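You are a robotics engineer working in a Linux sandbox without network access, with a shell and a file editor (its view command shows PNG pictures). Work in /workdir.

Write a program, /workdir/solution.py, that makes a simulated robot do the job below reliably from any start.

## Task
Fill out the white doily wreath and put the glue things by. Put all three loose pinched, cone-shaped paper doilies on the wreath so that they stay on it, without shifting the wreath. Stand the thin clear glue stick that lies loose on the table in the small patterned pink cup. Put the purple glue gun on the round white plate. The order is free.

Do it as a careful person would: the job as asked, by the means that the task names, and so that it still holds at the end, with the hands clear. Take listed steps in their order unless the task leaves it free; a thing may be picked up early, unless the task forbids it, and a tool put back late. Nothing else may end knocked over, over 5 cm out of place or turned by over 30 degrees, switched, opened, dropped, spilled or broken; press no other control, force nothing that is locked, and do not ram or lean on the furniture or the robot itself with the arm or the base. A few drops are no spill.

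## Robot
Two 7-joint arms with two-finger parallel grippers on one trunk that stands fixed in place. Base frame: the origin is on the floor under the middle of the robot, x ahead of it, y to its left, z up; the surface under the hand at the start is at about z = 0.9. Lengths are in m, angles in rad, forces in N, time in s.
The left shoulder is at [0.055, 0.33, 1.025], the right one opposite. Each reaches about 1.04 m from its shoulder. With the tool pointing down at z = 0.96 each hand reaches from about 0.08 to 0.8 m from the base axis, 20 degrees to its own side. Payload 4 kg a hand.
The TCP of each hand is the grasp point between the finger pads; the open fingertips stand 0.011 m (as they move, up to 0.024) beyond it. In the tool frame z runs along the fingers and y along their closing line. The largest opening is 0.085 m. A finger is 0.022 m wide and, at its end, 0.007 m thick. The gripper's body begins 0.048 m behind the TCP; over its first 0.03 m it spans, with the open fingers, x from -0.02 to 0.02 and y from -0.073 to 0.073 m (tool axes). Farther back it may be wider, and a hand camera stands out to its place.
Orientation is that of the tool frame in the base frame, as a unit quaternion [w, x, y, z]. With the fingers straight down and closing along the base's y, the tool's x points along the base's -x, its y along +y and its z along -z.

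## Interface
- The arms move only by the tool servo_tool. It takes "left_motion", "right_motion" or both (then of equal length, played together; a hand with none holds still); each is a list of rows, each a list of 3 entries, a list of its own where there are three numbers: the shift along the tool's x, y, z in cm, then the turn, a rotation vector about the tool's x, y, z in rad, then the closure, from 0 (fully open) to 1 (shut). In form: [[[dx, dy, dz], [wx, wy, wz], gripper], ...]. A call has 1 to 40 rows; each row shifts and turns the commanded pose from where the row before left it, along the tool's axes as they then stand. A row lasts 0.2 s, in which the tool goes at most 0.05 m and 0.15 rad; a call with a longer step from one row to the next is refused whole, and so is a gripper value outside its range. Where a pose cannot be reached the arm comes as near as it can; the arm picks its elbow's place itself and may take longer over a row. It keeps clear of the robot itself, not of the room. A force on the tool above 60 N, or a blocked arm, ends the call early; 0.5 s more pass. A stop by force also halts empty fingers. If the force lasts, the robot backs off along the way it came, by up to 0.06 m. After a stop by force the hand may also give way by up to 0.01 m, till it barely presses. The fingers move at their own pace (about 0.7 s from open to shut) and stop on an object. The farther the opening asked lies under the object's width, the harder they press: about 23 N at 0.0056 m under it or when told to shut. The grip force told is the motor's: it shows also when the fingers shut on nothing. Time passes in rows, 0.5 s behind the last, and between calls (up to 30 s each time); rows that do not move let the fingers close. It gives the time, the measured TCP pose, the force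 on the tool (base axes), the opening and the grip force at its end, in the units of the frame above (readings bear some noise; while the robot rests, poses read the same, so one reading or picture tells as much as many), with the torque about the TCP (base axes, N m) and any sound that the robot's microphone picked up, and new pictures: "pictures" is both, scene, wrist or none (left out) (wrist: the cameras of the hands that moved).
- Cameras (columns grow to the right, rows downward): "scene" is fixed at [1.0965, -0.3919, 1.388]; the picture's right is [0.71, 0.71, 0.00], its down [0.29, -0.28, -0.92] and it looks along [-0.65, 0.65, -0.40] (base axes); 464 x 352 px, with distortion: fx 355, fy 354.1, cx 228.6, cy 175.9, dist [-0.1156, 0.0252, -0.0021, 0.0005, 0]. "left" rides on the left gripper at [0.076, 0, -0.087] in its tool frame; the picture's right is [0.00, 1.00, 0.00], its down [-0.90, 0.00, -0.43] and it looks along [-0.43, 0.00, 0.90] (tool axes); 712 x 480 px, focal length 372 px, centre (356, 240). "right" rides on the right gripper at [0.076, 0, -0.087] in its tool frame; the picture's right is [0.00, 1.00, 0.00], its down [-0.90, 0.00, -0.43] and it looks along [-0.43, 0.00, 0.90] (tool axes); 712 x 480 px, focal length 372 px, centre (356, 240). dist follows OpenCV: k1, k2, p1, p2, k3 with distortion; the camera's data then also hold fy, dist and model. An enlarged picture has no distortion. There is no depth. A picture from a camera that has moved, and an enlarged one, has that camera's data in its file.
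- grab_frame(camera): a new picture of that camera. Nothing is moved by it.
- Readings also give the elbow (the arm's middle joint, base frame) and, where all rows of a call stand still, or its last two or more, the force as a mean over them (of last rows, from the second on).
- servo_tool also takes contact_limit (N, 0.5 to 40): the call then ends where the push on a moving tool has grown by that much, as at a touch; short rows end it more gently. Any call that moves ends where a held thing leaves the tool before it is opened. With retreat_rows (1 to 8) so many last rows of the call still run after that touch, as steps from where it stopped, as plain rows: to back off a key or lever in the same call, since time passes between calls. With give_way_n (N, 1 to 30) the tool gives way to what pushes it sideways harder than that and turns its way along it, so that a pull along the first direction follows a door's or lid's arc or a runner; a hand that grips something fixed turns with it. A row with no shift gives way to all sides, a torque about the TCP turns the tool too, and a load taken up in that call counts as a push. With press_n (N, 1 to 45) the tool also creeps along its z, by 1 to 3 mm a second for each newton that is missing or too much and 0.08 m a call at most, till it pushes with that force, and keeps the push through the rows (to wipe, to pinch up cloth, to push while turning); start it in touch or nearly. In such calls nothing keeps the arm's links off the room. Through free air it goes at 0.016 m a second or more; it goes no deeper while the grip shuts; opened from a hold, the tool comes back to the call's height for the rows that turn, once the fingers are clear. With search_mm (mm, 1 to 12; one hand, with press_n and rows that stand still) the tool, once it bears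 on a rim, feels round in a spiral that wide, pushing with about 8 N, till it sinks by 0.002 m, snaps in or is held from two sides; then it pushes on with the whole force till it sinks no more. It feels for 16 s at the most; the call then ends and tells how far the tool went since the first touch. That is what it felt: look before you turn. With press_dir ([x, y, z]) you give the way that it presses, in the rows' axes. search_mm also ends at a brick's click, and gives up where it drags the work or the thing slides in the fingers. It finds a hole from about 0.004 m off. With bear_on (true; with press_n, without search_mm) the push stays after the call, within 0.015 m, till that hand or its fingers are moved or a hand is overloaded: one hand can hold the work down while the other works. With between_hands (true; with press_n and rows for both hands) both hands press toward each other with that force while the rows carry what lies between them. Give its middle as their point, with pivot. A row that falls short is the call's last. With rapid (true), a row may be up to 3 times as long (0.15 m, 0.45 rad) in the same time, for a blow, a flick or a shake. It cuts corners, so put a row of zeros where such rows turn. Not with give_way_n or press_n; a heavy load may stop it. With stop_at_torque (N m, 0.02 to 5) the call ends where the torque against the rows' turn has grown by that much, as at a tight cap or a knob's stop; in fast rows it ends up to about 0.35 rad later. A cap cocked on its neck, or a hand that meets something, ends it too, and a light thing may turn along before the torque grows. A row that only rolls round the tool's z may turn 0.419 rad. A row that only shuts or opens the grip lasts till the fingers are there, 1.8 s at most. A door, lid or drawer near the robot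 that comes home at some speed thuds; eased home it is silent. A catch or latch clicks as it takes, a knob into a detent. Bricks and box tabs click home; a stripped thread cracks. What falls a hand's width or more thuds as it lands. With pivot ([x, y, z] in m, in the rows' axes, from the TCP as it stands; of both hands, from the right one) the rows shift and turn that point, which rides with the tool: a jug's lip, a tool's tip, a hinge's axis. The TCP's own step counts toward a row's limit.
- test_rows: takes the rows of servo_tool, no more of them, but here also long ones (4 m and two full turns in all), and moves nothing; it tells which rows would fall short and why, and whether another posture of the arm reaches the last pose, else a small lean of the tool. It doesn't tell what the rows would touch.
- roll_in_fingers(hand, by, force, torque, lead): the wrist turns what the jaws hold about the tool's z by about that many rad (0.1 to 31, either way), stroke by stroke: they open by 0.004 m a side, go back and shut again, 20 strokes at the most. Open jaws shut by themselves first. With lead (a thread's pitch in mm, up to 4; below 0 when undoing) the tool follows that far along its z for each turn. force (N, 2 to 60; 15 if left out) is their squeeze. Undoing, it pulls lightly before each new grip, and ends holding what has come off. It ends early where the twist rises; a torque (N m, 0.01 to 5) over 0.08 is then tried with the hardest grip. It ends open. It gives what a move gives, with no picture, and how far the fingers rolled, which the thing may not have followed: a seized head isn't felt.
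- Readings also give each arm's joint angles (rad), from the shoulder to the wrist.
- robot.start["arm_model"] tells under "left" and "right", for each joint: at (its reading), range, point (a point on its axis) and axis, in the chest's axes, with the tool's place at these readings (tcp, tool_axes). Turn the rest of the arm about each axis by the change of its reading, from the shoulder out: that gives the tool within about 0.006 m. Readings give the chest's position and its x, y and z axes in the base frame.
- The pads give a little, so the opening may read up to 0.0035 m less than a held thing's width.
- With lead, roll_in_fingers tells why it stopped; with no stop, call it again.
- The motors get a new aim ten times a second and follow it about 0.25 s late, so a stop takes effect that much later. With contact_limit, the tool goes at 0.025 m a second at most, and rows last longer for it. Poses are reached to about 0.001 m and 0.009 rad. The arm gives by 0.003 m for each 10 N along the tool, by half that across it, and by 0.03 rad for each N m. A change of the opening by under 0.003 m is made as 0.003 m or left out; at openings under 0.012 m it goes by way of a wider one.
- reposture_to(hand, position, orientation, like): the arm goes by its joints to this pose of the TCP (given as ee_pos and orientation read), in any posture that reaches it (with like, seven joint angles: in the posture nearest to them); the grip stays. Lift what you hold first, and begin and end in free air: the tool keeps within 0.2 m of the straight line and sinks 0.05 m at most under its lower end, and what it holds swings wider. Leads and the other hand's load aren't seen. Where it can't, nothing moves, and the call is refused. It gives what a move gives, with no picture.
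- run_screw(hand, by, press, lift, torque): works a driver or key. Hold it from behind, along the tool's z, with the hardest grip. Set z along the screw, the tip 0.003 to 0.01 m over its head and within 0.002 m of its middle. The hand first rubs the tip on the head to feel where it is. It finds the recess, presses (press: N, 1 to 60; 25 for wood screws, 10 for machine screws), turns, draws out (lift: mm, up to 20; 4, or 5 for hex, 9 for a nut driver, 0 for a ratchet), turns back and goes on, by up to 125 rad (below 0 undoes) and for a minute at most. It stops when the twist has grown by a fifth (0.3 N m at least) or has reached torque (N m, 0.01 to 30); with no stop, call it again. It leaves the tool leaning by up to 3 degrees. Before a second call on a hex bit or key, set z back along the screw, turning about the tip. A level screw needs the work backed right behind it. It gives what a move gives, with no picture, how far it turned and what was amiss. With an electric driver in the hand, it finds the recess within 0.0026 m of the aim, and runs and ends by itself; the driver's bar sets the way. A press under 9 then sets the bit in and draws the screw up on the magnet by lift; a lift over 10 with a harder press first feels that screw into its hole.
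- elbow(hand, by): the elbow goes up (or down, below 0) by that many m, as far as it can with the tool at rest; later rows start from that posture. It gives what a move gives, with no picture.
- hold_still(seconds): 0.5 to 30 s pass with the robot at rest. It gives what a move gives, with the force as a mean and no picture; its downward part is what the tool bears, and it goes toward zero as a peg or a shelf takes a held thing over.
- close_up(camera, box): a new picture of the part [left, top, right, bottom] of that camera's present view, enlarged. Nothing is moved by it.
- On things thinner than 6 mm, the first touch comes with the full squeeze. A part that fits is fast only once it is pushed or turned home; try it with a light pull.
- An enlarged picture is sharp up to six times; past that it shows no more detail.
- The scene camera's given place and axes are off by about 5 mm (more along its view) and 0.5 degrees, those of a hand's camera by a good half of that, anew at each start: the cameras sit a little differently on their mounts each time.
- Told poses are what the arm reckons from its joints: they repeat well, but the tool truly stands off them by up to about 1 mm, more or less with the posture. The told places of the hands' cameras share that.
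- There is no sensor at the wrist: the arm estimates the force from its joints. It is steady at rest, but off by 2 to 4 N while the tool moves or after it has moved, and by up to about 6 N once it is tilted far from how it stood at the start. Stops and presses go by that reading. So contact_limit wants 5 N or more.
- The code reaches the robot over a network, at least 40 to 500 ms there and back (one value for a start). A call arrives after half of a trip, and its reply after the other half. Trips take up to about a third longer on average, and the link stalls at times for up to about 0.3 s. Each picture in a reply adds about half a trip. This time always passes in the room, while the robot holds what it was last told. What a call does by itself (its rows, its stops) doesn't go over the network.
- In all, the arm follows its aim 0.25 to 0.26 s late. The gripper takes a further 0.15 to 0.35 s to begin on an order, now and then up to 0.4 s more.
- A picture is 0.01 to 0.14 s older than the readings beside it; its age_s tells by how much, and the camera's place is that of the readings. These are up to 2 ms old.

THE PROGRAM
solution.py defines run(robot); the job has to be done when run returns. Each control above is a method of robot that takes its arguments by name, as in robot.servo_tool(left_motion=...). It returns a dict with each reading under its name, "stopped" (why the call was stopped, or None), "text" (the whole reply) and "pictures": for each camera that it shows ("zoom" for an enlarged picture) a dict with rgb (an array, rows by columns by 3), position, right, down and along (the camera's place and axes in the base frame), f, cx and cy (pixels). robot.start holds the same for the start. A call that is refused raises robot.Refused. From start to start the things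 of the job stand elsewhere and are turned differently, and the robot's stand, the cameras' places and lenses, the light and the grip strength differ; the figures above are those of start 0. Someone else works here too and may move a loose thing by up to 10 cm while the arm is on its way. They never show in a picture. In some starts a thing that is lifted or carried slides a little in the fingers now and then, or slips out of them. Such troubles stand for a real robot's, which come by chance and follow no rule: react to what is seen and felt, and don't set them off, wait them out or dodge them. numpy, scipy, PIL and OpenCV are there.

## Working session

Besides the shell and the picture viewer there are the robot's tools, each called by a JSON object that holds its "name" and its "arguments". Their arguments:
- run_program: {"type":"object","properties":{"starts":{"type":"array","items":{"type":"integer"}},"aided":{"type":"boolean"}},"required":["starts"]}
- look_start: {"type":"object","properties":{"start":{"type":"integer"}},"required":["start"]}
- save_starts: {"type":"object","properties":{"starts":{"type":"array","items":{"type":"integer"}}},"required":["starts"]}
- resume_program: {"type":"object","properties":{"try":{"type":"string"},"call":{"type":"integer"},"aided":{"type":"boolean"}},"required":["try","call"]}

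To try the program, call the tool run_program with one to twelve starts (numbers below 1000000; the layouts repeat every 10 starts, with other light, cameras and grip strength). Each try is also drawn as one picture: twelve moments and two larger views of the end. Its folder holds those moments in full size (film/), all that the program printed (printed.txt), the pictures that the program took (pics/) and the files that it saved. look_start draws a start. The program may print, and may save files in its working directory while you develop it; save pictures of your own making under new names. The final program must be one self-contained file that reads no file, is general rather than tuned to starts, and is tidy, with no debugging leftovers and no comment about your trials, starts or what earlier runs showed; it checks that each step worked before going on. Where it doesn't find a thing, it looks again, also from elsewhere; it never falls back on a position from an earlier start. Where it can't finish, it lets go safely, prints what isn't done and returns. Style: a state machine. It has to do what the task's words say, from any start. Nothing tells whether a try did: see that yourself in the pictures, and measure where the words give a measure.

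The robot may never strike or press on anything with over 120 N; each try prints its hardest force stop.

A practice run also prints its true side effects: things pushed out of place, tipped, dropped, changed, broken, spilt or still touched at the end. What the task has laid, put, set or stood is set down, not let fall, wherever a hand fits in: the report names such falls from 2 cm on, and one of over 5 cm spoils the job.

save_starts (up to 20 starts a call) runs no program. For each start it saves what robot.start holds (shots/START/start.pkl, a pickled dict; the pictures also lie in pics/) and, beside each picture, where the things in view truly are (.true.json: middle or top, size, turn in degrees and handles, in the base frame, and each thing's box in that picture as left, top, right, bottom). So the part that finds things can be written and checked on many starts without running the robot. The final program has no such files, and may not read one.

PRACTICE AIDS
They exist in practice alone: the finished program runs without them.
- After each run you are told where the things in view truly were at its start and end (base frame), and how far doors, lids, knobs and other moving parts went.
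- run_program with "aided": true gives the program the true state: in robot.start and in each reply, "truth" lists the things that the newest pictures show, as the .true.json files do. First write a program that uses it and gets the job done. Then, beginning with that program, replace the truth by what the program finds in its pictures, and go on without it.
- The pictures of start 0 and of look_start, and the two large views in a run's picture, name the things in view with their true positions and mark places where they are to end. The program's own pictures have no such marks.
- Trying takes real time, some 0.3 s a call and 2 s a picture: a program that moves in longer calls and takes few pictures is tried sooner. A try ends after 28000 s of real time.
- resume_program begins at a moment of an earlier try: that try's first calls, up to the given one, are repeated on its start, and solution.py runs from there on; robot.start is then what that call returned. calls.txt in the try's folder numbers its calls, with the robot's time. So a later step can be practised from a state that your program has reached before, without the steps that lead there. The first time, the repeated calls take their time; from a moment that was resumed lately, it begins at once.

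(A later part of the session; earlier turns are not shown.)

```bash
cd /workdir && cat src/d_plan.py
```

```text
# ---------------------------------------------------------------- what is known of the table

def filled_ring(centre, inner, outer, height):
    x, y = np.mgrid[-outer:outer:0.003, -outer:outer:0.003].reshape(2, -1)
    keep = (np.hypot(x, y) >= inner) & (np.hypot(x, y) <= outer)
    return at_height(centre, TABLE + height) + np.column_stack([x, y, 0 * x])[keep]


def line(a, b, gap=0.01):
    return np.linspace(a, b, int(np.linalg.norm(b - a) / gap) + 2)


class Relief:
    """The heights of the things on the table, widened by a margin."""
    CELL, CORNER, SHAPE = 0.003, np.array([-0.3, -0.9]), np.array([540, 600])

    def __init__(self, points, margin=0.006):
        points = points[points[:, 2] > TABLE + 0.011]
        self.grid = np.zeros(self.SHAPE, np.float32)
        np.maximum.at(self.grid, self.index(points), points[:, 2])
        self.grid = cv2.dilate(self.grid, disc(round(margin / self.CELL)))

    def index(self, points):
        cells = np.clip(((points[..., :2] - self.CORNER) / self.CELL).astype(int), 0, self.SHAPE - 1)
        return cells[..., 0], cells[..., 1]

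    def under(self, points):
        return self.grid[self.index(points)]

    def clashes(self, points):
        return int((points[..., 2] < self.under(points) + 0.004).sum())

    def sunk(self, points):
        """How far the points would have to rise to clear the things and the table."""
        return float((np.maximum(self.under(points), TABLE) - points[:, 2]).max())

    def clear_along(self, poses, body):
        """Whether points that ride with the tool pass all things on the way through the poses."""
        return not any(self.clashes(p + body @ R.T) for p, R in between(poses, 0.006, 0.08))


class World:
    """The newest sightings of the things, and points on all that stands on the table."""

    def __init__(self):
        self.sightings = {name: [] for name in ("wreath", "plate", "cup", "stick", "gun", "doily")}
        self.cloud = np.empty((0, 3))
        self.bare_wreath = None

    def place(self, name):
        return self.sightings[name][0].centre if self.sightings[name] else None

    def absorb(self, scan):
        """Take in a scan, and tell what it shows by name."""
        new = crowded(thin_out(scan.points, 0.003, 2), 0.009, 5)
        self.cloud = thin_out(np.vstack([self.cloud[scan.not_seen_through(self.cloud)], new]), 0.003)
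        picture = scan.references[0]
        found = {"wreath": find_wreath(scan), "plate": find_plate(picture), "cup": find_cup(picture),
                 "stick": find_stick(picture), "gun": find_gun(scan)}
        found = {name: [thing] if thing and in_work_area(thing.centre) else [] for name, thing in found.items()}
        self.sightings.update({name: things for name, things in found.items() if things})
        for stick in found["stick"]:
            self.cloud = away_from(stick.points, self.cloud, 0.008)
        found["doily"] = find_doilies(scan, self.explains(scan.points))
        self.sightings["doily"] = found["doily"] + [
            old for old in self.sightings["doily"]
            if not picture.sample(picture.wood, old.centre)
            and all(apart(old.centre, new.centre) > 0.06 for new in found["doily"])]
        return found

    def explains(self, points):
        """Which of the points belong to the wreath, the plate or the cup."""
        known = np.zeros(len(points), bool)
        if self.sightings["wreath"]:
            wreath = self.place("wreath")
            known = apart(points, wreath) < WREATH_RADIUS
            if self.bare_wreath is not None:
                known &= Relief(wreath + self.bare_wreath, margin=0.015).under(points) > 0
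        for name, radius, top in (("plate", PLATE_RADIUS, PLATE_HEIGHT), ("cup", CUP_RADIUS + 0.005, STICK_LENGTH)):
            if self.sightings[name]:
                known |= (apart(points, self.place(name)) < radius + 0.005) & (points[:, 2] < TABLE + top + 0.008)
        return known

    def doilies_on_wreath(self, scan):
        """The large lumps that have come since the first close look at the wreath: on it, and in its hole."""
        wreath, points = self.place("wreath"), thin_out(scan.points, 0.003, 2)
        points = points[apart(points, wreath) < WREATH_RADIUS]
        if self.bare_wreath is None:
            self.bare_wreath = np.vstack([points, filled_ring(wreath, *RING_SHAPE),
                                          filled_ring(wreath, 0, RING_RADIUS, 0.02)]) - wreath
        before = Relief(wreath + self.bare_wreath, margin=0.009).under(points)
        new = points[(before > 0) & (points[:, 2] > np.maximum(before + 0.008, TABLE + 0.04))]
        laid, sunk = [], []
        while len(new):
            crowd = cKDTree(new[:, :2]).query_ball_point(new[:, :2], 0.04, return_length=True)
            if DEBUG: print('   on wreath', len(new), crowd.max(), new[crowd.argmax()] - wreath)
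            if crowd.max() < 90:
                break
            lump = new[apart(new, new[crowd.argmax()]) < 0.06]
            doily = SimpleNamespace(centre=at_height(lump.mean(0), TABLE), points=lump)
            (sunk if apart(doily.centre, wreath) < HOLE_RADIUS else laid).append(doily)
            new = new[apart(new, doily.centre) > 0.085]
        return laid, sunk

    def forget(self, name, place):
        self.sightings[name] = [thing for thing in self.sightings[name] if apart(thing.centre, place) > 0.01]

    def relief(self, without=None, margin=0.006):
        """Plain white things give few points, so their shapes are filled in.  without: points to leave out."""
        cloud = self.cloud if without is None else away_from(without, self.cloud, 0.015)
        shapes = {"plate": (0, PLATE_RADIUS, PLATE_HEIGHT), "cup": (0, CUP_RADIUS + 0.004, CUP_HEIGHT + 0.002),
                  "wreath": RING_SHAPE}
        parts = [filled_ring(self.place(name), *shape) for name, shape in shapes.items() if self.sightings[name]]
        if self.bare_wreath is not None and self.sightings["wreath"]:
            parts.append(self.place("wreath") + self.bare_wreath)
        return Relief(np.vstack([cloud, *parts]), margin)


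# ---------------------------------------------------------------- planning grasps

def slanted_grasp(model, relief, centre, along):
    """The easiest grasp at an end of the lying stick, leant so that it can then be stood up; or None."""
    grasps = []
    for outward in (along, -along):
        R = leaning_frame(bearing(outward), SLANT)
        p = centre - (STICK_LENGTH / 2 - STICK_BUTT) * outward - R @ PAD_CORNER
        ease = model.ease((p, R), (p + 0.12 * UP, R))
        if ease > 0.15 and not relief.clashes(p + hand_points(STICK_OPENING) @ R.T):
            grasps.append((ease, p, R))
    ends = centre + np.outer([-1, 1], along) * STICK_LENGTH / 2
    if not grasps or relief.clashes(line(*ends, 0.004)):
        return None
    return max(grasps, key=lambda grasp: grasp[0])


def turning_grasps(model, relief, roomy, stick):
    """Grasps from above on the lying stick as (position, frame, opening), those with most room first."""
    grasps = []
    for forward, lean in product((stick.along, -stick.along), np.radians([0, 22, -22])):
        R = leaning_frame(bearing(forward), lean)
        p = stick.centre - R @ [-HALF_PAD * np.sign(lean), 0, FINGERTIP]
        if model.ease((p, R), (p + 0.12 * UP, R)) < 0.1:
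            continue
        for opening, offset in product((STICK_OPENING, 0.021), np.linspace(-0.044, 0.044, 12)):
            hand = p + offset * forward + hand_points(opening) @ R.T
            cost = (10 * relief.clashes(hand) + 0.3 * roomy.clashes(hand) + abs(offset) / 0.04
                    + 3 * abs(lean) + 40 * (opening < STICK_OPENING))
            grasps.append((cost, p + offset * forward, R, opening))
    return [grasp[1:] for grasp in sorted(grasps, key=lambda grasp: grasp[0])]


def plan_turning(model, world, stick, picture):
    """A grasp, its opening, and the poses that slide and turn the stick to where a slanted grasp fits."""
    relief, roomy = world.relief(), world.relief(margin=0.015)
    body, shut = line(*np.outer([-0.5, 0.5], STICK_LENGTH * stick.along), 0.004), hand_points(0.008)
    room = filled_ring(np.zeros(3), 0, STICK_LENGTH / 2, 0)[::7] * [1, 1, 0]
    shifts = []
    for shift in sorted(np.mgrid[-0.15:0.151:0.015, -0.15:0.151:0.015, 0:1].reshape(3, -1).T, key=np.linalg.norm):
        centre = stick.centre + shift
        on_table = picture.share(picture.top, centre + circle(STICK_LENGTH / 2 + 0.025)) or 0
        if on_table > 0.9 and not roomy.clashes(centre + room):
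            rubs = [relief.clashes(point + body) for point in line(stick.centre, centre, 0.005)]
            if np.diff(rubs).max() <= 0:
                shifts.append(shift)
    for p, R, opening in turning_grasps(model, relief, roomy, stick)[:16]:
        for shift in shifts[:40]:
            way = [(p, R), (p + shift, R)]
            rubs = [roomy.clashes(point + shut @ R.T) for point in line(p, p + shift, 0.006)]
            if max(rubs) > rubs[0] or rubs[-1] > 0:
                continue
            turns = []
            for angle in np.radians(np.arange(-90, 91, 15)):
                spin = rotation(angle * UP)
                end = stick.centre + shift + spin @ (p - stick.centre), spin @ R
                later = slanted_grasp(model, roomy, stick.centre + shift, spin @ stick.along)
                ease = min(later[0], model.ease(end), 0.3) - 0.01 * abs(angle) if later else 0
                if ease > 0.2 and roomy.clear_along([way[1], end], hand_points(STICK_OPENING)):
                    turns.append((ease, end))
            if turns:
                return way + [max(turns, key=lambda turn: turn[0])[1]], opening
    raise Setback("there is no room to turn the stick")


def lowered_into(relief, cup, R, tip):
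    """The place of the TCP with the stick's tip (from the TCP) just over the cup's floor and the fingers clear."""
    p = cup + (CUP_FLOOR + 0.004) * UP - tip
    return p + max(relief.sunk(p + hand_points(0.022) @ R.T) + 0.003, 0) * UP


def plan_standing(model, relief, cup, grip, along, sides):
    """The easiest pose in which the held stick stands in the cup, and the bearing of its camera side."""
    tip, best = grip + (STICK_LENGTH - STICK_BUTT) * along, (0.03, None)
    for tilt, side in product(np.radians([0, 8, -8]), sides):
        R = leaning_frame(side, tilt - np.arctan2(along[0], along[2]))
        p = lowered_into(relief, cup, R, R @ tip)
        ease = model.ease((p, R), (p + OVER_CUP, R), (p + WELL_OVER_CUP, R)) - 2 * abs(tilt)
        if ease > best[0] and (p + R @ tip)[2] < TABLE + CUP_FLOOR + 0.017:
            best = ease, (p, R, side)
    if best[1] is None:
        raise Setback("the stick cannot be stood in the cup as it is held")
    return best[1]


def side_view(model, target, side):
    """The easiest pose from which a camera sees the plane through target with that bearing."""
    poses = []
    for angle in np.radians([90, -90, 70, -70, 110, -110]):
        for lean in np.radians([-20, -10]):
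            R = leaning_frame(side + angle, lean)
            p = target - R @ (CAMERA + 0.37 * CAMERA_AXIS)
            poses.append((min(model.ease((p, R)), 0.2) + 0.1 * abs(np.sin(angle)) - 0.1 * lean, p, R))
    return max(poses, key=lambda pose: pose[0])[1:]


def pinches(relief, doily):
    """Ways to take the doily's upper edge between the pads, best first, as (position, frame, opening)."""
    points = crowded(doily.points, 0.007, 8)
    top = points[:, 2].max()
    crest = points[(points[:, 2] > Relief(points).under(points) - 0.005) & (points[:, 2] > top - 0.035)]
    seeds = thin_out(crest, 0.011)
    ground = np.maximum(relief.under(seeds[:, None] + circle(0.012, 8)).max(1), TABLE)
    points = points[points[:, 2] > seeds[:, 2].min() - BITE - 0.012].astype(np.float32)
    offsets = points - seeds[:, None].astype(np.float32)
    tilts, ranked = np.radians([0, 15, -15, 30, -30, 45, -45]), []
    for azimuth, roll, lean in product(np.radians(np.arange(0, 180, 15)), tilts[:5], tilts):
        R = leaning_frame(azimuth, lean) @ rotation([roll, 0, 0])
        x, y, z = np.moveaxis(offsets @ R.astype(np.float32), -1, 0)
        strip = np.abs(x) < HALF_PAD + 0.002
        edge = np.where(strip & (np.abs(y) < 0.012), z, 0).min(1)
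        for opening, cost in ((0.042, 0), (0.08, 4)):
            floor = ground + 0.004 + HALF_PAD * abs(R[2, 0]) + (opening / 2 + 0.008) * abs(R[2, 1])
            tip = np.minimum(edge + BITE, (floor - seeds[:, 2]) / R[2, 2])
            between = strip & (z < tip[:, None]) & (np.abs(y) < opening / 2 + 0.014)
            count = np.maximum(between.sum(1), 1)
            mean = lambda a: (a * between).sum(1) / count
            middle = mean(y)
            off = np.abs(y - middle[:, None])
            in_the_way = (strip & (z < tip[:, None] + 0.003) & (off > opening / 2 - 0.006)
                          & (off < opening / 2 + 0.014)).sum(1)
            p = seeds + np.outer(middle, R[:, 1]) + np.outer(tip - FINGERTIP, R[:, 2])
            score = (3 * np.minimum(count / 110, 1) - np.sqrt(mean(off ** 2)) / 0.002 - np.abs(mean(x)) / 0.003
                     - 0.4 * in_the_way - (edge + BITE - tip) / 0.006 - apart(p, doily.centre) / 0.025
                     - (top - p[:, 2]) / 0.015 - 2.5 * (roll ** 2 + lean ** 2) - cost)
            ranked += [(score[k], p[k], R, opening) for k in np.argsort(-score)[:3]]
    ranked.sort(key=lambda pinch: -pinch[0])
    for score, p, R, opening in ranked[:700]:
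        if DEBUG: doily.score = score
        yield p, R, opening
        yield p, R * [-1, -1, 1], opening


def wreath_spots(relief, wreath, taken, source):
    """Places just outside the ring for the next doily, best first: well supported, and leaving room for the rest."""
    spots = wreath + circle(LAYING_RADIUS)
    footprint = filled_ring(np.zeros(3), 0, 0.05, 0)
    level = np.clip((relief.under(spots[:, None] + footprint) - TABLE - 0.04) / 0.05, 0, 1).mean(1)
    worth = level - 0.3 * apart(spots, source)
    free = [k for k in np.argsort(-worth) if all(apart(spots[k], other.centre) > SPACING for other in taken)]
    roomy = [group for group in combinations(free, max(DOILIES - len(taken), 1))
             if all(apart(spots[a], spots[b]) > SPACING for a, b in combinations(group, 2))]
    group = max(roomy, key=lambda group: worth[list(group)].sum(), default=[])
    if DEBUG: print('   worth', np.round(worth, 2), [int(g) for g in group])
    return spots[sorted(group, key=lambda k: -apart(spots[k], source)) + free[:8]]


def layings(relief, doily, p, R, wreath, spots):
    """Poses that rest the doily so held on one of the spots, each with a place to come down from.

    Lifted paper swings under the fingers.  It is best turned so that the swing runs along the ring,
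    and comes down at a slant that undoes the swing.
    """
    swing = at_height(p + 0.012 * R[:, 2] - doily.centre, 0)
    foot = max(doily.points[:, 2].max() - 0.08 - TABLE, 0)
    for spot in spots:
        across_ring = lambda angle: abs(unit(spot - wreath) @ rotation(angle * UP) @ swing)
        for angle in sorted(np.radians(np.arange(-100, 101, 20)), key=lambda a: across_ring(a) / 0.012 + abs(a)):
            spin = rotation(angle * UP)
            laid = spot + (doily.points - doily.centre) @ spin.T
            lift = np.clip(np.percentile(relief.under(laid) - laid[:, 2], 92), 0.068 - foot / 2, 0.105)
            rest, slant = spot + spin @ (p - doily.centre) + lift * UP, 0.04 * UP - 1.3 * spin @ swing
            if DEBUG: doily.spot, doily.angle, doily.across = spot, angle, across_ring(angle)
            if relief.clashes(laid + lift * UP + slant) < 0.05 * len(laid):
                yield rest, spin @ R, rest + slant


def plan_doily(model, relief, doily, wreath, spots):
    """A pinch, its opening, and a way to lay the doily so held; or None."""
    for p, R, opening in pinches(relief, doily):
        paper, hand = (doily.points - p) @ R, hand_points(opening)
        crushed = sum(((paper > lo - 0.003) & (paper < hi + 0.003)).all(1).sum() for lo, hi in hand_boxes(opening))
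        if (crushed > 6 or relief.clashes(p + hand @ R.T)
                or model.ease((p, R), (p - STANDOFF * R[:, 2], R), (p + 0.14 * UP, R)) < 0.12):
            continue
        for p1, R1, above in layings(relief, doily, p, R, wreath, spots):
            if (not relief.clashes(p1 + hand @ R1.T - 0.008 * UP)
                    and model.ease((p1, R1), (above + 0.03 * UP, R1), (p1 - 0.08 * R1[:, 2], R1)) > 0.12):
                return (p, R), opening, (p1, R1, above)
    return None


def gun_grasps(gun):
    """Grasps from above across a part of the body with even sides and no trigger by it, best first."""
    chart = Chart(at_height(gun.centre, gun.top - 0.015), 0.11, 0.001)
    bodies = [ndimage.binary_fill_holes(shrunk(grown(picture.purple, 5), 5)) for picture in gun.pictures]
    rows, ranked = np.arange(chart.n)[:, None], []
    for angle in np.radians(np.arange(0, 180, 3)):
        turned = chart.turned(angle)
        body = np.mean([turned.lay(*pair) for pair in zip(gun.pictures, bodies)], 0) > 0.6
        other = np.min([turned.lay(picture, picture.pale) for picture in gun.pictures], 0) > 0.5
        low, high = body.argmax(0), chart.n - 1 - body[::-1].argmax(0)
        beside = (other & ~grown(body, 3) & (rows > low - 15) & (rows < high + 15)).sum(0)
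        for column in range(12, chart.n - 12, 3):
            pad = slice(column - 12, column + 13)
            width = (high[pad].max() - low[pad].min()) * chart.cell
            if width < 0.055:
                middle = (low[pad] + high[pad]) / 2
                p = turned.points((high[pad].max() + low[pad].min()) / 2, column)
                cost = (apart(p, gun.centre) / 0.01 + middle.std() / 0.5 + (high[pad] - low[pad]).std() / 3
                        + width / 0.005 + min(beside[pad].sum() / 15, 8))
                ranked.append((cost, at_height(p, max(gun.top - 0.018, TABLE + FINGERTIP + 0.002)), angle, width))
    for _, p, angle, width in sorted(ranked, key=lambda grasp: grasp[0])[:150]:
        for opening in (min(width + 0.034, MAX_OPENING), width + 0.018):
            yield p, [leaning_frame(side, 0.0) for side in (angle, angle + np.pi)], opening


def plan_gun(model, relief, gun, plate):
    """A grasp, and the pose in which the gun so held rests on the middle of the plate."""
    for p, frames, opening in gun_grasps(gun):
        hand = hand_points(opening)
        for angle, R in product(np.radians([0, 25, -25, 50, -50]), frames):
            spin = rotation(angle * UP)
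            p1, R1 = plate + spin @ (p - gun.centre) + PLATE_FLOOR * UP, spin @ R
            if (not relief.clashes(p + 0.018 * UP * (p[2] < TABLE + 0.04) + hand @ R.T)
                    and model.ease((p, R), (p + 0.1 * UP, R), (p1, R1), (p1 + 0.1 * UP, R1)) > 0.15):
                return (p, R), opening, (p1, R1)
    raise Setback("no grasp on the gun is in reach")
```

```bash
cd /workdir && cat src/e_job.py
```

```text
# ---------------------------------------------------------------- the job

class Job:
    """The state machine.  Each state is a method that returns the next one.

    Every chore runs look -> pick -> put -> look, and only a look can declare it done.
    """
    CHORES = {"stick": "the glue stick is not in the cup",
              "doilies": "not all doilies are on the wreath",
              "gun": "the glue gun is not on the plate"}
    ROUNDS = {"stick": 10, "doilies": 14, "gun": 7, "inspection": 3}
    STATIONS = [(0.27, 0.17), (0.65, 0.17), (0.33, -0.05), (0.62, -0.05), (0.3, 0.4), (0.8, 0.1)]
    VIEWS = {"wreath": (0.58, 3), "plate": (0.4, 3), "cup": (0.32, 3), "stick": (0.3, 3),
             "gun": (0.3, 3), "doily": (0.29, 6)}  # distance, number of pictures

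    def __init__(self, robot):
        link = SimpleNamespace(robot=robot, reply=robot.start)
        self.arm, self.helper = Arm(link, "left"), Arm(link, "right")
        self.world = World()
        self.done, self.rounds = set(), Counter()
        self.chore = self.plan = self.held = self.last_scan = None
        self.passed_over = self.mismatches = 0

    def run(self):
        state = self.survey
        while state:
            if DEBUG: self.log(state.__name__)
            try:
                state = state()
            except Exception as trouble:
                print(f"{state.__name__}: {trouble}")
                if DEBUG: isinstance(trouble, Setback) or print(traceback.format_exc())
                self.rounds[self.chore] += 3 * isinstance(trouble, Missing)
                state = {self.recover: self.finish, self.finish: None}.get(state, self.recover)

    def log(self, text):
        print(f"[{self.arm.link.reply['t']:.0f}] {text}", np.round(self.arm.position, 3), self.arm.width)

    # -- moving

    def park_helper(self):
        helper = self.helper
        pose = np.array([0.36, -0.42, TABLE + 0.32]), leaning_frame(np.radians(30), np.radians(25))
        if not (helper.is_at(*pose) or helper.reposture(*pose)):
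            helper.move((at_height(helper.position, TABLE + 0.36), helper.frame))
            helper.move(*helper.swing(pose))

    def move(self, *poses, **options):
        arrived = self.arm.move(*poses, **options)
        self.check_grip()
        if not arrived:
            raise Setback(self.arm.stopped or "the hand fell short of its pose")

    def touch_down(self, p, R, beyond=0.0):
        """Sink gently to p or beyond, till the hand or its load meets something; an early stop may be noise."""
        for limit in (5, 7):
            self.arm.move((p - beyond * UP, R), step=0.003, contact_limit=limit)
            self.check_grip()
            if self.arm.position[2] < p[2] + 0.004:
                break

    def travel(self, p, R, clearance=0.02, step=0.04, turn=0.13, **options):
        """Go over the things on the way, no higher than the hand and its load need."""
        held = self.held
        body = np.vstack([hand_points(0.03), held.body]) if held else hand_points(MAX_OPENING)
        relief = self.world.relief(without=held.points if held else None, margin=0.018)
        way = between([self.arm.pose, *self.arm.swing((p, R))], 0.8 * step, turn)
        heights = upper_hull([q[2] + max(relief.sunk(q + body @ frame.T) + clearance, 0) for q, frame in way])
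        self.move(*[(at_height(q, z), frame) for (q, frame), z in zip(way, heights)], (p, R),
                  step=step, turn=turn, **options)

    def check_grip(self):
        if self.held and self.arm.width < 0.4 * self.held.width:
            self.held = None
            raise Setback("it slipped out of the fingers")

    def take(self, points, least, most):
        """Shut the fingers on the thing at these points, whose width lies between least and most."""
        self.arm.grip(0)
        if not least <= self.arm.width <= most:
            raise Setback(f"the fingers shut to {self.arm.width:.4f} m")
        (p, R), self.mismatches = self.arm.pose, 0
        self.held = SimpleNamespace(width=self.arm.width, points=points, body=(points - p) @ R, home=(p, R))

    def let_go(self, opening, back=0.07):
        """Open the fingers and draw them straight back."""
        self.held = None
        self.arm.grip(opening)
        self.move((self.arm.position - back * self.arm.frame[:, 2], self.arm.frame), step=0.015)

    # -- looking

    def photograph(self, target, distance, count=3):
        """Pictures from a small circle over target."""
        p, R = self.arm.viewpoint(at_height(target, TABLE), distance)
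        p[2] += max(self.world.relief(margin=0.05).sunk(p + hand_points(MAX_OPENING) @ R.T) + 0.02, 0)
        self.arm.set_opening(MAX_OPENING)
        pictures = []
        for aside in circle(0.04 if count > 3 else 0.023, count):
            if pictures:
                self.move((p + aside, R), picture=True)
            else:
                self.travel(p + aside, R, picture=True)
            pictures.append(self.arm.picture())
        return pictures

    def scan(self, *view):
        """What such pictures show, by name."""
        self.last_scan = Scan(self.photograph(*view))
        return self.world.absorb(self.last_scan)

    def look_at(self, name, choice=0, search=True):
        """A close look at a thing.  Where it is not at its last place, search the table, or give None."""
        stations, sightings = list(self.STATIONS) * search, self.world.sightings
        for _ in range(14):
            if sightings[name]:
                places = sorted((thing.centre for thing in sightings[name]),
                                key=lambda place: apart(place, self.arm.model.shoulder))
                aim = places[choice % len(places)]
                self.world.forget(name, aim)
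                for thing in self.scan(aim, *self.VIEWS[name])[name]:
                    if apart(thing.centre, aim) < 0.025:
                        return thing
            elif stations:
                stations.sort(key=lambda station: apart(station, self.arm.position))
                self.scan(stations.pop(0), 0.48)
        if search:
            raise Missing(f"the {name} is nowhere to be seen")
        return None

    def confirm(self, mask, points, tolerance):
        """Make sure that a thing has not been moved since it was looked at."""
        picture = self.arm.picture()
        if not picture.still_shows(mask(picture), points, tolerance + 0.002 * self.mismatches):
            self.mismatches += 1
            raise Setback("a thing is no longer where it was seen")

    # -- states: the frame

    def survey(self):
        arm, (near, far) = self.arm, self.STATIONS[:2]
        self.park_helper()
        arm.reposture(*arm.viewpoint(at_height(far, TABLE), 0.48))
        pictures = self.photograph(far, 0.48)
        arm.mount = mount_error(pictures, *arm.pose, arm.width)
        self.scan(far, 0.48)
        self.scan(near, 0.48)
        return self.choose

    def choose(self):
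        for self.chore, state in (("stick", self.look_at_stick), ("doilies", self.look_at_doilies),
                                  ("gun", self.look_at_gun), ("inspection", self.inspect)):
            if self.chore not in self.done and self.rounds[self.chore] < self.ROUNDS[self.chore]:
                self.rounds[self.chore] += 1
                return state
        return self.finish

    def inspect(self):
        """Look over the whole table once more, and take up again what has not held."""
        near, far = (self.scan(station, 0.48) for station in self.STATIONS[:2])
        gun, plate = self.world.place("gun"), self.world.place("plate")
        doubts = {"stick": near["stick"] or not near["cup"], "doilies": near["doily"] or far["doily"],
                  "gun": gun is None or plate is None or apart(gun, plate) > 0.06}
        reopened = {chore for chore in self.done if doubts[chore] and self.rounds["inspection"] < 3}
        self.done = self.done - reopened if reopened else self.done | {"inspection"}
        return self.choose

    def recover(self):
        """Put back what is held, open the fingers, and bring the hand up into free air."""
        arm = self.arm
        if self.held:
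            p, R = self.held.home
            try:
                if apart(arm.position, p) > 0.01:
                    self.travel(p + 0.02 * UP, R, step=0.025)
                self.touch_down(p, R)
            except Setback:
                if self.held:
                    arm.move((at_height(arm.position, p[2]), arm.frame), step=0.003, contact_limit=5)
            self.held = None
        if arm.closure == 1:
            arm.grip(self.plan.opening)
        if arm.position[2] < TABLE + 0.2:
            back = arm.position - 0.04 * arm.frame[:, 2]
            arm.move((back, arm.frame), (at_height(back, max(back[2], TABLE + 0.2)), arm.frame), step=0.02)
        self.park_helper()
        home = arm.viewpoint(at_height(self.STATIONS[0], TABLE), 0.48)
        arm.move(*arm.swing(home))
        arm.reposture(*home)
        return self.choose

    def finish(self):
        undone = [text for chore, text in self.CHORES.items() if chore not in self.done]
        print("Not done: " + "; ".join(undone) + "." if undone else "All done.")
        if self.arm.position[2] < TABLE + 0.25:
            self.arm.grip(0.06)
            self.arm.move((at_height(self.arm.position, TABLE + 0.25), self.arm.frame), step=0.02)

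    # -- states: the glue stick

    def look_at_stick(self):
        cup = self.look_at("cup").centre
        if sum(holds_stick(picture, cup) for picture in self.last_scan.pictures) >= 2:
            self.done.add("stick")
            return self.choose
        stick = self.look_at("stick")
        grasp = slanted_grasp(self.arm.model, self.world.relief(), stick.centre, stick.along)
        if grasp:
            self.plan = SimpleNamespace(grasp=grasp[1:], opening=STICK_OPENING, points=stick.points, cup=cup)
            return self.lift_stick
        way, opening = plan_turning(self.arm.model, self.world, stick, self.last_scan.references[0])
        self.plan = SimpleNamespace(grasp=way[0], opening=opening, points=stick.points, way=way, stick=stick)
        return self.turn_stick

    def take_stick(self):
        """Feel for the table with the fingers round the stick, and shut them just clear of it."""
        p, R = self.plan.grasp
        pale = lambda picture: picture.valid & (picture.paleness > 0.35)
        self.arm.set_opening(self.plan.opening)
        self.travel(p + 0.04 * UP, R, picture=True)
        self.confirm(pale, self.plan.points, 0.008)
        self.arm.move((p + 0.012 * UP, R), step=0.005, contact_limit=8)
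        self.touch_down(p, R, beyond=0.012)
        if abs(self.arm.position[2] - p[2]) > 0.008:
            raise Setback("the fingers did not meet the table by the stick")
        self.move((self.arm.position + 0.001 * UP, R), picture=True)
        self.confirm(pale, self.plan.points, 0.008)
        self.take(self.plan.points, 0.004, 0.011)

    def turn_stick(self):
        """Slide and turn the stick on the table, so that it can be taken at a slant."""
        self.take_stick()
        z, ((p0, R0), _, (p1, R1)) = self.arm.position[2], self.plan.way
        self.move(*[(at_height(p, z + 0.003), R) for p, R in self.plan.way], step=0.012, turn=0.1)
        self.move((at_height(p1, z + 0.001), R1))
        self.held = None
        self.arm.grip(0.016)
        self.let_go(STICK_OPENING, back=0.04)
        self.plan.stick.centre = p1 + R1 @ R0.T @ (self.plan.stick.centre - p0)
        return self.choose

    def lift_stick(self):
        plan = self.plan
        plan.grip = PAD_CORNER + STICK_RADIUS * plan.grasp[1].T @ UP
        plan.relief = self.world.relief(without=plan.cup + circle(0.015), margin=0.003)
        p, R, plan.side = plan_standing(self.arm.model, plan.relief, plan.cup, plan.grip,
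                                        np.array([np.sin(SLANT), 0, np.cos(SLANT)]), np.radians(np.arange(0, 360, 10)))
        self.take_stick()
        self.move((self.arm.position + 0.03 * UP, self.arm.frame), step=0.01)
        self.travel(p + WELL_OVER_CUP, R, clearance=0.025, step=0.025, turn=0.1)
        return self.stand_stick

    def stand_stick(self):
        """See from the side how the stick sits in the fingers, line it up with the cup, and lower it."""
        plan, arm, helper = self.plan, self.arm, self.helper
        helper.move(*helper.swing(side_view(helper.model, plan.cup + 0.12 * UP, plan.side)), picture=True)
        background = helper.picture()
        self.move((arm.position + OVER_CUP - WELL_OVER_CUP, arm.frame), step=0.015)
        for _ in range(4):
            picture = helper.picture()
            self.check_grip()
            cup, seen = find_cup(picture, plan.cup), find_held_stick(picture, background, *arm.pose, plan.grip)
            if seen is None or cup is None or apart(cup.centre, plan.cup) > 0.015:
                raise Setback("the stick or the cup is not where it should be")
            grip, along = (plan.grip + seen[0]) / 2, seen[1]
            butt, tip = (arm.position + arm.frame @ (grip + length * along)
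                         for length in (0, STICK_LENGTH - STICK_BUTT))
            if apart(tip, plan.cup) < 0.006 and apart(butt, plan.cup) < 0.018:
                break
            p, R, _ = plan_standing(arm.model, plan.relief, plan.cup, grip, along,
                                    plan.side + np.radians([0, 10, -10, 20, -20]))
            self.move((p + OVER_CUP, R), step=0.01, turn=0.06)
        else:
            raise Setback("the stick does not line up with the cup")
        p, R = lowered_into(plan.relief, plan.cup, arm.frame, tip - arm.position), arm.frame
        self.move((at_height(p, arm.position[2]), R))
        self.touch_down(p, R)
        if arm.position[2] > p[2] + 0.02:
            raise Setback("the stick did not go into the cup")
        self.let_go(0.022)
        self.move((arm.position + 0.07 * UP, R))
        self.park_helper()
        return self.choose

    # -- states: the doilies

    def look_at_doilies(self):
        wreath = self.look_at("wreath").centre
        laid, sunk = self.world.doilies_on_wreath(self.last_scan)
        doily = self.look_at("doily", choice=self.passed_over, search=len(laid + sunk) < DOILIES)
        if doily is None and sunk:
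            self.scan(sunk[0].centre, 0.36, 6)
            doily = (self.world.doilies_on_wreath(self.last_scan)[1] or sunk)[0]
        if doily is None:
            self.done.add("doilies")
            return self.choose
        relief = self.world.relief(without=doily.points)
        plan = plan_doily(self.arm.model, relief, doily, wreath, wreath_spots(relief, wreath, laid, doily.centre))
        if plan is None:
            self.passed_over += 1
            raise Setback("no pinch on the doily is in reach")
        grasp, opening, laying = plan
        if DEBUG: print('   plan', doily.centre, grasp[0], grasp[1][:, 1], grasp[1][:, 2], opening, 'score %.1f' % doily.score, 'az %.0f' % np.degrees(bearing(doily.spot - wreath)), 'lift %.3f' % (laying[0][2] - grasp[0][2]), 'turn %.0f across %.3f' % (np.degrees(doily.angle), doily.across))
        self.plan = SimpleNamespace(grasp=grasp, opening=opening, laying=laying, doily=doily, wreath=wreath)
        return self.pick_doily

    def pick_doily(self):
        (p, R), doily = self.plan.grasp, self.plan.doily
        self.arm.set_opening(self.plan.opening)
        self.travel(p - STANDOFF * R[:, 2], R, picture=True)
        self.confirm(lambda picture: picture.thing, doily.points, 0.006)
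        self.move((p, R), step=0.012, picture=True)
        self.confirm(lambda picture: picture.thing, doily.points, 0.006)
        self.take(doily.points, 0.0006, 0.03)
        self.move((p + 0.06 * UP, R), step=0.012)
        return self.lay_doily

    def lay_doily(self):
        p, R, above = self.plan.laying
        self.travel(above, R, clearance=0.06, step=0.022, turn=0.1, picture=True)
        skirt = self.world.bare_wreath[apart(self.world.bare_wreath, [0, 0]) > RING_RADIUS]
        self.confirm(lambda picture: picture.thing, self.plan.wreath + skirt, 0.012)
        self.touch_down(p, R)
        self.let_go(max(0.034, self.plan.opening - 0.01))
        self.world.forget("doily", self.plan.doily.centre)
        return self.choose

    # -- states: the glue gun

    def look_at_gun(self):
        plate = self.look_at("plate").centre
        gun = self.look_at("gun")
        if np.percentile(apart(gun.outline, plate), 98) < PLATE_RADIUS - 0.008:
            self.done.add("gun")
            return self.choose
        points = np.vstack([gun.points, gun.outline * [1, 1, 0] + TABLE * UP])
        grasp, opening, setting = plan_gun(self.arm.model, self.world.relief(without=points), gun, plate)
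        self.plan = SimpleNamespace(grasp=grasp, opening=opening, setting=setting, gun=gun, points=points, plate=plate)
        return self.pick_gun

    def pick_gun(self):
        (p, R), gun = self.plan.grasp, self.plan.gun
        self.arm.set_opening(self.plan.opening)
        self.travel(p + 0.065 * UP, R, picture=True)
        self.confirm(lambda picture: picture.purple, gun.points, 0.01)
        self.touch_down(p, R)
        if self.arm.position[2] > p[2] + 0.012:
            raise Setback("a finger met something above the gun")
        self.confirm(lambda picture: picture.purple, gun.points, 0.01)
        self.take(self.plan.points, 0.012, 0.06)
        return self.set_gun_down

    def set_gun_down(self):
        p, R = self.plan.setting
        self.travel(p + 0.032 * UP, R, clearance=0.018, step=0.02, turn=0.08, picture=True)
        plate = find_plate(self.arm.picture(), self.plan.plate)
        if plate and apart(plate.centre, self.plan.plate) > 0.012:
            p = p + plate.centre - self.plan.plate
            self.world.sightings["plate"] = [plate]
            self.move((p + 0.032 * UP, R), step=0.015)
        self.touch_down(p, R, beyond=0.014)
        self.let_go(self.plan.opening)
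        self.plan.gun.centre = self.world.place("plate")
        return self.choose


def run(robot):
    Job(robot).run()
```

```bash
cd /workdir && cat dev/lab.py dev/sub.py dev/build.py dev/hooks.py dev/brief.sh dev/ends.py; ls; ls tmp
```

```text
"""offline helpers: exec the sources into one namespace"""
import glob, json, sys, time, os
import numpy as np, cv2
np.set_printoptions(precision=4, suppress=True, linewidth=170)
sys.path.insert(0,'/workdir/dev')
for _f in sorted(glob.glob('/workdir/src/*.py')):
    exec(compile(open(_f).read(), _f, 'exec'))
from vis import cmap, plot3
def raw(path):
    d=json.load(open(path+'.json')); d['rgb']=cv2.imread(path+'.png')[:,:,::-1].copy(); return d
def pose_of(d):
    right,down,along=(np.array(d[k]) for k in ('right','down','along'))
    x=-0.903*down-0.43*along; z=-0.43*down+0.903*along
    u,_,v=np.linalg.svd(np.column_stack([x,right,z])); R=u@v
    return np.array(d['position'])-R@CAMERA,R
def pic(path,opening=0.085,**k):
    d=raw(path); p,R=pose_of(d); return Picture(d,p,R,opening,**k)
def pics(run,nums,opening=0.085,cam='left'):
    return [pic(f'/workdir/runs/{run}/pics/{n:03d}_{cam}',opening) for n in nums]
def bgr(p): return p.rgb[:,:,::-1].copy()
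def grey(a): return cv2.cvtColor(np.clip(np.asarray(a,np.float32)*255,0,255).astype(np.uint8),cv2.COLOR_GRAY2BGR)
def sheet(ims,cols,scale=1.0,out='/workdir/tmp/m.png'):
    ims=[cv2.resize(i,None,fx=scale,fy=scale,interpolation=cv2.INTER_AREA if scale<1 else cv2.INTER_NEAREST) if scale!=1 else i for i in ims]
    h=max(i.shape[0] for i in ims); w=max(i.shape[1] for i in ims); rows=(len(ims)+cols-1)//cols
    M=np.zeros((rows*h,cols*w,3),np.uint8)
    for k,i in enumerate(ims): M[k//cols*h:k//cols*h+i.shape[0],k%cols*w:k%cols*w+i.shape[1]]=i
    cv2.imwrite(out,M)
def classes(p):
    im=np.zeros(p.rgb.shape,np.uint8); im[p.wood]=(40,110,160); im[p.pale]=(220,220,220); im[p.pink]=(120,120,255); im[p.purple]=(200,0,160); return im
import pickle
class Run:
    def __init__(s,name):
        s.dir=f'/workdir/runs/{name}'; s.calls=pickle.load(open(s.dir+'/calls.pkl','rb'))
        s.files={}; last={}
        for k,(n,kw,r) in enumerate(s.calls):
            if isinstance(r,dict):
                if 'left_orientation' in r: last=r
                else: s.calls[k]=(n,kw,{**last,'stopped':None,**r})
        for f in glob.glob(s.dir+'/pics/*.json'):
            if f.endswith('true.json'): continue
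            d=json.load(open(f)); s.files.setdefault((os.path.basename(f)[4:-5],tuple(np.round(d['position'],4))),[]).append(f[:-5])
    def file(s,k,cam='left'):
        d=s.calls[k][2]['pictures'][cam]
        c=sorted(s.files[(cam,tuple(np.round(d['position'],4)))],key=lambda f:abs(int(os.path.basename(f)[:3])-k-1))
        return c[0]
    def reply(s,k):
        r=dict(s.calls[k][2]); r['pictures']={c:dict(d,rgb=cv2.imread(s.file(k,c)+'.png')[:,:,::-1].copy()) for c,d in r['pictures'].items()}
        return r
    def pic(s,k,cam='left'):
        r=s.reply(k)
        return Picture(r['pictures'][cam],np.array(r[cam+'_ee_pos']),from_quaternion(r[cam+'_orientation']),r[cam+'_grip_width'])
    def scan(s,*ks): return Scan([s.pic(k) for k in ks])
    def show(s,a,b,hand='left'):
        for k in range(a,b+1):
            n,kw,r=s.calls[k]
            if isinstance(r,str): print(k,n,'REFUSED',r[:80]); continue
            R=from_quaternion(r[hand+'_orientation'])
            print(k,n[:6],len(kw.get(hand+'_motion',[])),'t%.0f'%r['t'],np.round(r[hand+'_ee_pos'],4),'z',np.round(R[:,2],2),'x',np.round(R[:,0],2),'w',r[hand+'_grip_width'],'F',r[hand+'_contact_force'],list(r['pictures']),(r.get('stopped') or '')[:40], r.get('sound') or r.get('sounds') or '')
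import re
def marks(r,w): return [int(re.search(r'#(\d+)',l)[1]) for l in open(r.dir+'/log.txt').read().splitlines() if '] #' in l and w in l]
def _pic(s,k,cam='left'):
    if not hasattr(s,'mount'):
        m=[l for l in open(s.dir+'/log.txt') if l.startswith('mount')]
        s.mount=np.array(m[0].split('[')[1].split(']')[0].split(),float) if m else np.zeros(3)
    r=s.reply(k)
    return Picture(r['pictures'][cam],np.array(r[cam+'_ee_pos']),from_quaternion(r[cam+'_orientation']),r[cam+'_grip_width'],s.mount*(cam=='left'))
Run.pic=_pic
A,B,C,D,J=('/workdir/src/'+n for n in ('a_core.py','b_vision.py','c_find.py','d_plan.py','e_job.py'))
def sub(p,a,b):
    s=open(p).read(); assert s.count(a)==1,(p,a[:80],s.count(a)); open(p,'w').write(s.replace(a,b))
def cut(p,a,b,new):
    """replace from the start of a up to (not including) b"""
    s=open(p).read(); assert s.count(a)==1,(p,a,s.count(a)); i=s.index(a); j=s.index(b,i+1) if b else len(s)
    open(p,'w').write(s[:i]+new+s[j:])
import glob,sys,re
s=''.join(open(f).read() for f in sorted(glob.glob('/workdir/src/*.py')))
if 'final' in sys.argv:
    s=re.sub(r'^ *if DEBUG:.*\n','',s,flags=re.M).replace('DEBUG = False\n','')
    s=re.sub(r'    def log\(self, text\):\n.*\n\n','',s)
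    assert 'DEBUG' not in s
else:
    s=s.replace('DEBUG = False','DEBUG = True\nnp.set_printoptions(precision=3, suppress=True, linewidth=200)')
    s+=open('/workdir/dev/hooks.py').read()
if 'sink' in sys.argv:
    s+='''
_spots, _n, _run = wreath_spots, [0], run
def wreath_spots(relief, wreath, taken, source):
    spots = _spots(relief, wreath, taken, source); _n[0] += 1
    return wreath + (spots - wreath) * 0.55 if _n[0] == _n[1] else spots
def run(robot):
    _n.append(1 + int(robot.start['left_ee_pos'][0] * 1e4) % 3); _run(robot)
'''
compile(s,'solution.py','exec')
open('/workdir/solution.py','w').write(s); print(len(s.splitlines()),'lines')


# development wrapper: prints go to log.txt, replies are recorded for offline replay
import builtins, pickle, traceback, time as _time
_lines = []
def print(*a, **k):
    _lines.append(' '.join(str(x) for x in a))
class _Rec:
    def __init__(self, robot):
        self._r, self.start, self.Refused, self.calls, self.truth = robot, robot.start, robot.Refused, [], {}
        self.calls.append(('start', {}, self._slim(robot.start)))
    def _slim(self, r):
        out = {k: v for k, v in r.items() if k != 'pictures'}
        out['pictures'] = {c: {k: v for k, v in d.items() if k != 'rgb'} for c, d in (r.get('pictures') or {}).items()}
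        return out
    def __getattr__(self, name):
        def call(**k):
            try:
                r = getattr(self._r, name)(**k)
            except self.Refused as e:
                self.calls.append((name, k, str(e))); print('   REFUSED', name, str(e)[:200]); raise
            self.calls.append((name, k, self._slim(r)))
            if r.get('stopped'): print('   call', len(self.calls) - 1, 'stopped:', r['stopped'][:110])
            return r
        return call
_log = Job.log
def _log2(self, text):
    _log(self, f"#{len(self.arm.link.robot.calls) - 1} {text}")
    if text == 'choose' and (self.arm.link.reply['t'] > 750 or sum(not l.startswith(('[', ' ', 'stick ', 'cup ', 'plate ', 'gun ', 'heap', 'ring', 'lump', 'held', 'mount')) for l in _lines) > 5): raise TimeoutError('dev cap')
Job.log = _log2
def run(robot):
    rec = _Rec(robot)
    try:
        Job(rec).run()
    except Exception:
        print(traceback.format_exc())
    finally:
        open('log.txt', 'w').write('\n'.join(_lines) + '\n')
        pickle.dump(rec.calls, open('calls.pkl', 'wb'))
        for l in _lines:
            if not l.startswith(('[', ' ', 'stick ', 'cup ', 'plate ', 'gun ', 'heap', 'ring', 'lump', 'held', 'mount')): builtins.print(l[:1500])
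        builtins.print('t', rec.calls[-1][2]['t'] if isinstance(rec.calls[-1][2], dict) else '', 'cpu', round(_time.process_time()))
#!/bin/sh
# short log of a run
grep -vE '^(heap|ring|plate|cup|stick|gun|lump|   worth)' /workdir/runs/$1/log.txt | grep -v ' choose ' | cut -c1-${2:-190}
"""end state of aided runs, from the last truth that shows each thing"""
import pickle,glob,sys,numpy as np
for d in sorted(glob.glob(f'/workdir/runs/{sys.argv[1]}_*')):
    c=pickle.load(open(d+'/calls.pkl','rb')); last={}
    for n,k,r in c:
        if isinstance(r,dict) and r.get('truth'):
            ds=[x for x in r['truth'] if x['name']=='pinched doily']
            if len(ds)==3: last['d']=ds
            for x in r['truth']: last[x['name']]=x
    W=np.array(last['doily wreath']['centre']); f=lambda a,b: round(float(np.linalg.norm((np.array(a)-b)[:2])),3)
    print(d[-12:],[(f(x['centre'],W),round(np.degrees(np.arctan2(*(np.array(x['centre'])-W)[1::-1]))),x['centre'][2]) for x in last['d']],'wreath yaw',last['doily wreath']['yaw'],
      'stick',f(last['glue stick']['centre'],np.array(last['candle cup']['top'])),last['glue stick']['centre'][2],'gun',f(last['hot glue gun']['centre'],np.array(last['side plate']['centre'])),last['hot glue gun']['centre'][2])
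dev
pics
runs
shots
solution.py
src
start0
tmp
X.npy
doil.npy
e1.py
e2.py
e3.py
e4.py
e5.py
e6.py
m.png
m2.png
m3.png
o1.txt
o2.txt
t1.py
t2.py
t3.py
t4.py
t5.py
t6.py
t7.py
t8.py
u1.py
u2.py
u3.py
u4.py
u5.py
u6.py
u7.py
u8.py
v1.py
v10.py
v11.py
v12.py
v13.py
v2.py
v3.py
v4.py
v5.py
v6.py
v7.py
v8.py
v9.py
x.pkl
```

```bash
cd /workdir && cat runs/012_start14/log.txt | cut -c1-170 | head -90; cat tmp/v13.py
```

```text
[0] #0 survey [0.35  0.416 1.184] 0.0851
mount [-0.005  0.001  0.002] [-6.5 -8.3  2.2 -7.4]
ring [0.594 0.393 0.98 ] 0.06967738270759583
plate [0.381 0.112 0.92 ] 0.9655010104179382
cup [ 0.556 -0.013  0.969] 0.06871824711561203 False 0.0
stick [0.915 0.547 0.903] 179.9087476710785 0.411429226398468 0.0125 1.0 [np.False_, np.False_]
stick [0.853 0.573 0.903] 162.14705602202298 0.42322400212287903 0.0145 1.0 [np.False_, np.False_]
stick [ 0.53  -0.007  0.903] 115.16451682129548 0.36206501722335815 0.016 1.0 [np.False_, np.False_]
lump [ 0.399 -0.14   0.9  ] 524 size 0.031 0.126 top 0.929 lace 0.0074 around 1.00
lump [ 0.534 -0.003  0.9  ] 601 size 0.078 0.078 top 0.970 lace 0.0386 around 0.84
lump [0.576 0.11  0.9  ] 943 size 0.070 0.097 top 0.966 lace 0.0380 around 1.00
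lump [0.705 0.086 0.9  ] 738 size 0.077 0.081 top 0.968 lace 0.0207 around 0.89
ring [ 0.095 -0.074  0.98 ] 0.0
plate [0.38  0.109 0.92 ] 0.9646006226539612
cup [0.211 0.054 0.969] 0.34789708256721497 True 0.6805555555555556
stick [0.194 0.175 0.903] 100.26761414789407 0.8145653605461121 0.008 0.8986229 [np.True_, np.True_]
lump [ 0.216 -0.132  0.9  ] 704 size 0.042 0.184 top 0.925 lace 0.0082 around 0.50
[30] #11 choose [0.222 0.178 1.236] 0.0851
[30] #11 look_at_stick [0.222 0.178 1.236] 0.0851
ring [ 0.213 -0.042  0.98 ] -0.0
plate [0.382 0.109 0.92 ] 0.92380690574646
cup [0.211 0.055 0.969] 0.4259547293186188 True 0.0
stick [0.195 0.175 0.903] 99.69465635276325 0.859532356262207 0.0075 0.9289013 [np.True_, np.True_]
   bar in cup 0.043014277
   bar in cup 0.019670887
   bar in cup 0.057644658
ring [0.21  0.108 0.98 ] -0.0
plate [0.047 0.311 0.92 ] 0.31251686811447144
cup [0.181 0.171 0.969] 0.11493594199419022 True 0.0
stick [0.195 0.175 0.903] 100.26761414789407 0.8680166006088257 0.007 0.94680667 [np.True_, np.True_]
[42] #17 turn_stick [0.153 0.191 1.096] 0.0851
   still 1.0
   call 20 stopped: stopped in row 6 (left hand): the force on the tool changed by as much as was asked; the commanded pose now li
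   still 0.0
turn_stick: a thing is no longer where it was seen
[56] #21 recover [0.196 0.171 0.925] 0.03
[66] #24 choose [0.234 0.198 1.236] 0.03
[66] #24 look_at_stick [0.234 0.198 1.236] 0.03
ring [ 0.212 -0.04   0.98 ] -0.0
plate [0.381 0.107 0.92 ] 0.9045423269271851
cup [0.211 0.054 0.969] 0.4258699119091034 True 0.0
stick [0.269 0.194 0.903] 102.55944532841735 0.6231915950775146 0.0055 0.886633 [np.False_, np.False_]
stick [ 0.242 -0.085  0.903] 28.64788975654116 0.4185285270214081 0.0055 1.0 [np.False_, np.False_]
stick [0.289 0.1   0.903] 104.27831871380982 0.3702678680419922 0.0135 1.0 [np.False_, np.False_]
   bar in cup 0.0475776
   bar in cup 0.021122761
   bar in cup 0.054436665
ring [0.21  0.108 0.98 ] -0.0
plate [ 0.049 -0.025  0.92 ] 0.37855082750320435
cup [0.246 0.148 0.969] 0.10200421512126923 True 0.0
stick [0.278 0.146 0.903] 98.5487407625016 0.6484411358833313 0.008 1.0 [np.False_, np.True_]
ring [0.299 0.079 0.98 ] -0.0
plate [0.38 0.11 0.92] 0.9392035603523254
cup [0.211 0.054 0.969] 0.3961935043334961 False 0.8194444444444444
stick [0.27  0.196 0.903] 97.97578296737078 0.6565992832183838 0.0055 0.8486495 [np.False_, np.True_]
ring [0.182 0.129 0.98 ] -0.0
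plate [0.379 0.111 0.92 ] 0.9292534589767456
cup [0.211 0.055 0.969] 0.37384477257728577 False 0.7083333333333334
stick [0.271 0.195 0.903] 97.97578296737078 0.6704532504081726 0.006 0.9277621 [np.False_, np.True_]
[90] #36 turn_stick [0.219 0.202 1.096] 0.0851
   still 0.6363636363636364
turn_stick: a thing is no longer where it was seen
[95] #37 recover [0.269 0.207 0.964] 0.03
[101] #40 choose [0.234 0.198 1.236] 0.03
[101] #40 look_at_stick [0.234 0.198 1.236] 0.03
ring [ 0.212 -0.04   0.98 ] -0.0
plate [0.38  0.108 0.92 ] 0.9181378483772278
cup [0.211 0.055 0.969] 0.42805156111717224 True 0.0
stick [0.268 0.195 0.903] 102.55944532841735 0.6239705085754395 0.005 0.90546167 [np.False_, np.False_]
stick [ 0.242 -0.084  0.903] 28.07493196141034 0.4061143696308136 0.0055 1.0 [np.False_, np.False_]
stick [0.29  0.098 0.903] 105.42423430407146 0.38232365250587463 0.014 1.0 [np.False_, np.False_]
   bar in cup 0.04436938
   bar in cup 0.01924706
   bar in cup 0.05535445
ring [0.182 0.131 0.98 ] -0.0
plate [0.38 0.11 0.92] 0.9424254894256592
cup [0.212 0.054 0.969] 0.36082619428634644 False 0.6805555555555556
stick [0.27  0.196 0.903] 97.97578296737078 0.6671831011772156 0.005 0.82467365 [np.False_, np.True_]
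stick [ 0.094 -0.008  0.903] 155.2715624804531 0.38921141624450684 0.0135 1.0 [np.False_, np.False_]
stick [0.287 0.098 0.903] 100.26761414789407 0.36989137530326843 0.0135 1.0 [np.False_, np.False_]
ring [ 0.097 -0.069  0.98 ] 0.0
plate [0.379 0.109 0.92 ] 0.9063855409622192
cup [0.211 0.054 0.969] 0.35190150141716003 True 0.75
stick [0.27  0.195 0.903] 98.5487407625016 0.6092274188995361 0.006 0.81445897 [np.False_, np.True_]
lump [ 0.22  -0.124  0.9  ] 707 size 0.041 0.173 top 0.931 lace 0.0081 around 0.53
ring [0.181 0.128 0.98 ] -0.0
plate [0.379 0.11  0.92 ] 0.9379997849464417
cup [0.211 0.054 0.969] 0.3626267611980438 False 0.7361111111111112
stick [0.27  0.196 0.903] 97.97578296737078 0.6744489669799805 0.006 0.87803936 [np.False_, np.True_]
[126] #52 turn_stick [0.219 0.202 1.096] 0.0847
exec(open('/workdir/dev/lab.py').read())
r=Run('012_start14'); K=marks(r,'turn_stick'); R_=marks(r,'recover'); print(K,R_); k=K[2]; r.show(k,R_[2])
st=find_stick(r.pic(k-2)); print(st.centre,st.along)
ims=[bgr(r.pic(k-2))]
for j in range(k+1,R_[2]+1):
    if 'left' in r.calls[j][2]['pictures']:
        p=r.pic(j); im=bgr(p)
        for u,v in p.project(st.points).astype(int): cv2.circle(im,(int(u),int(v)),1,(0,0,255),-1)
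        ims+=[im,grey(p.paleness*p.valid)]
sheet(ims[:1]+ims[-3:],2,0.8)
```

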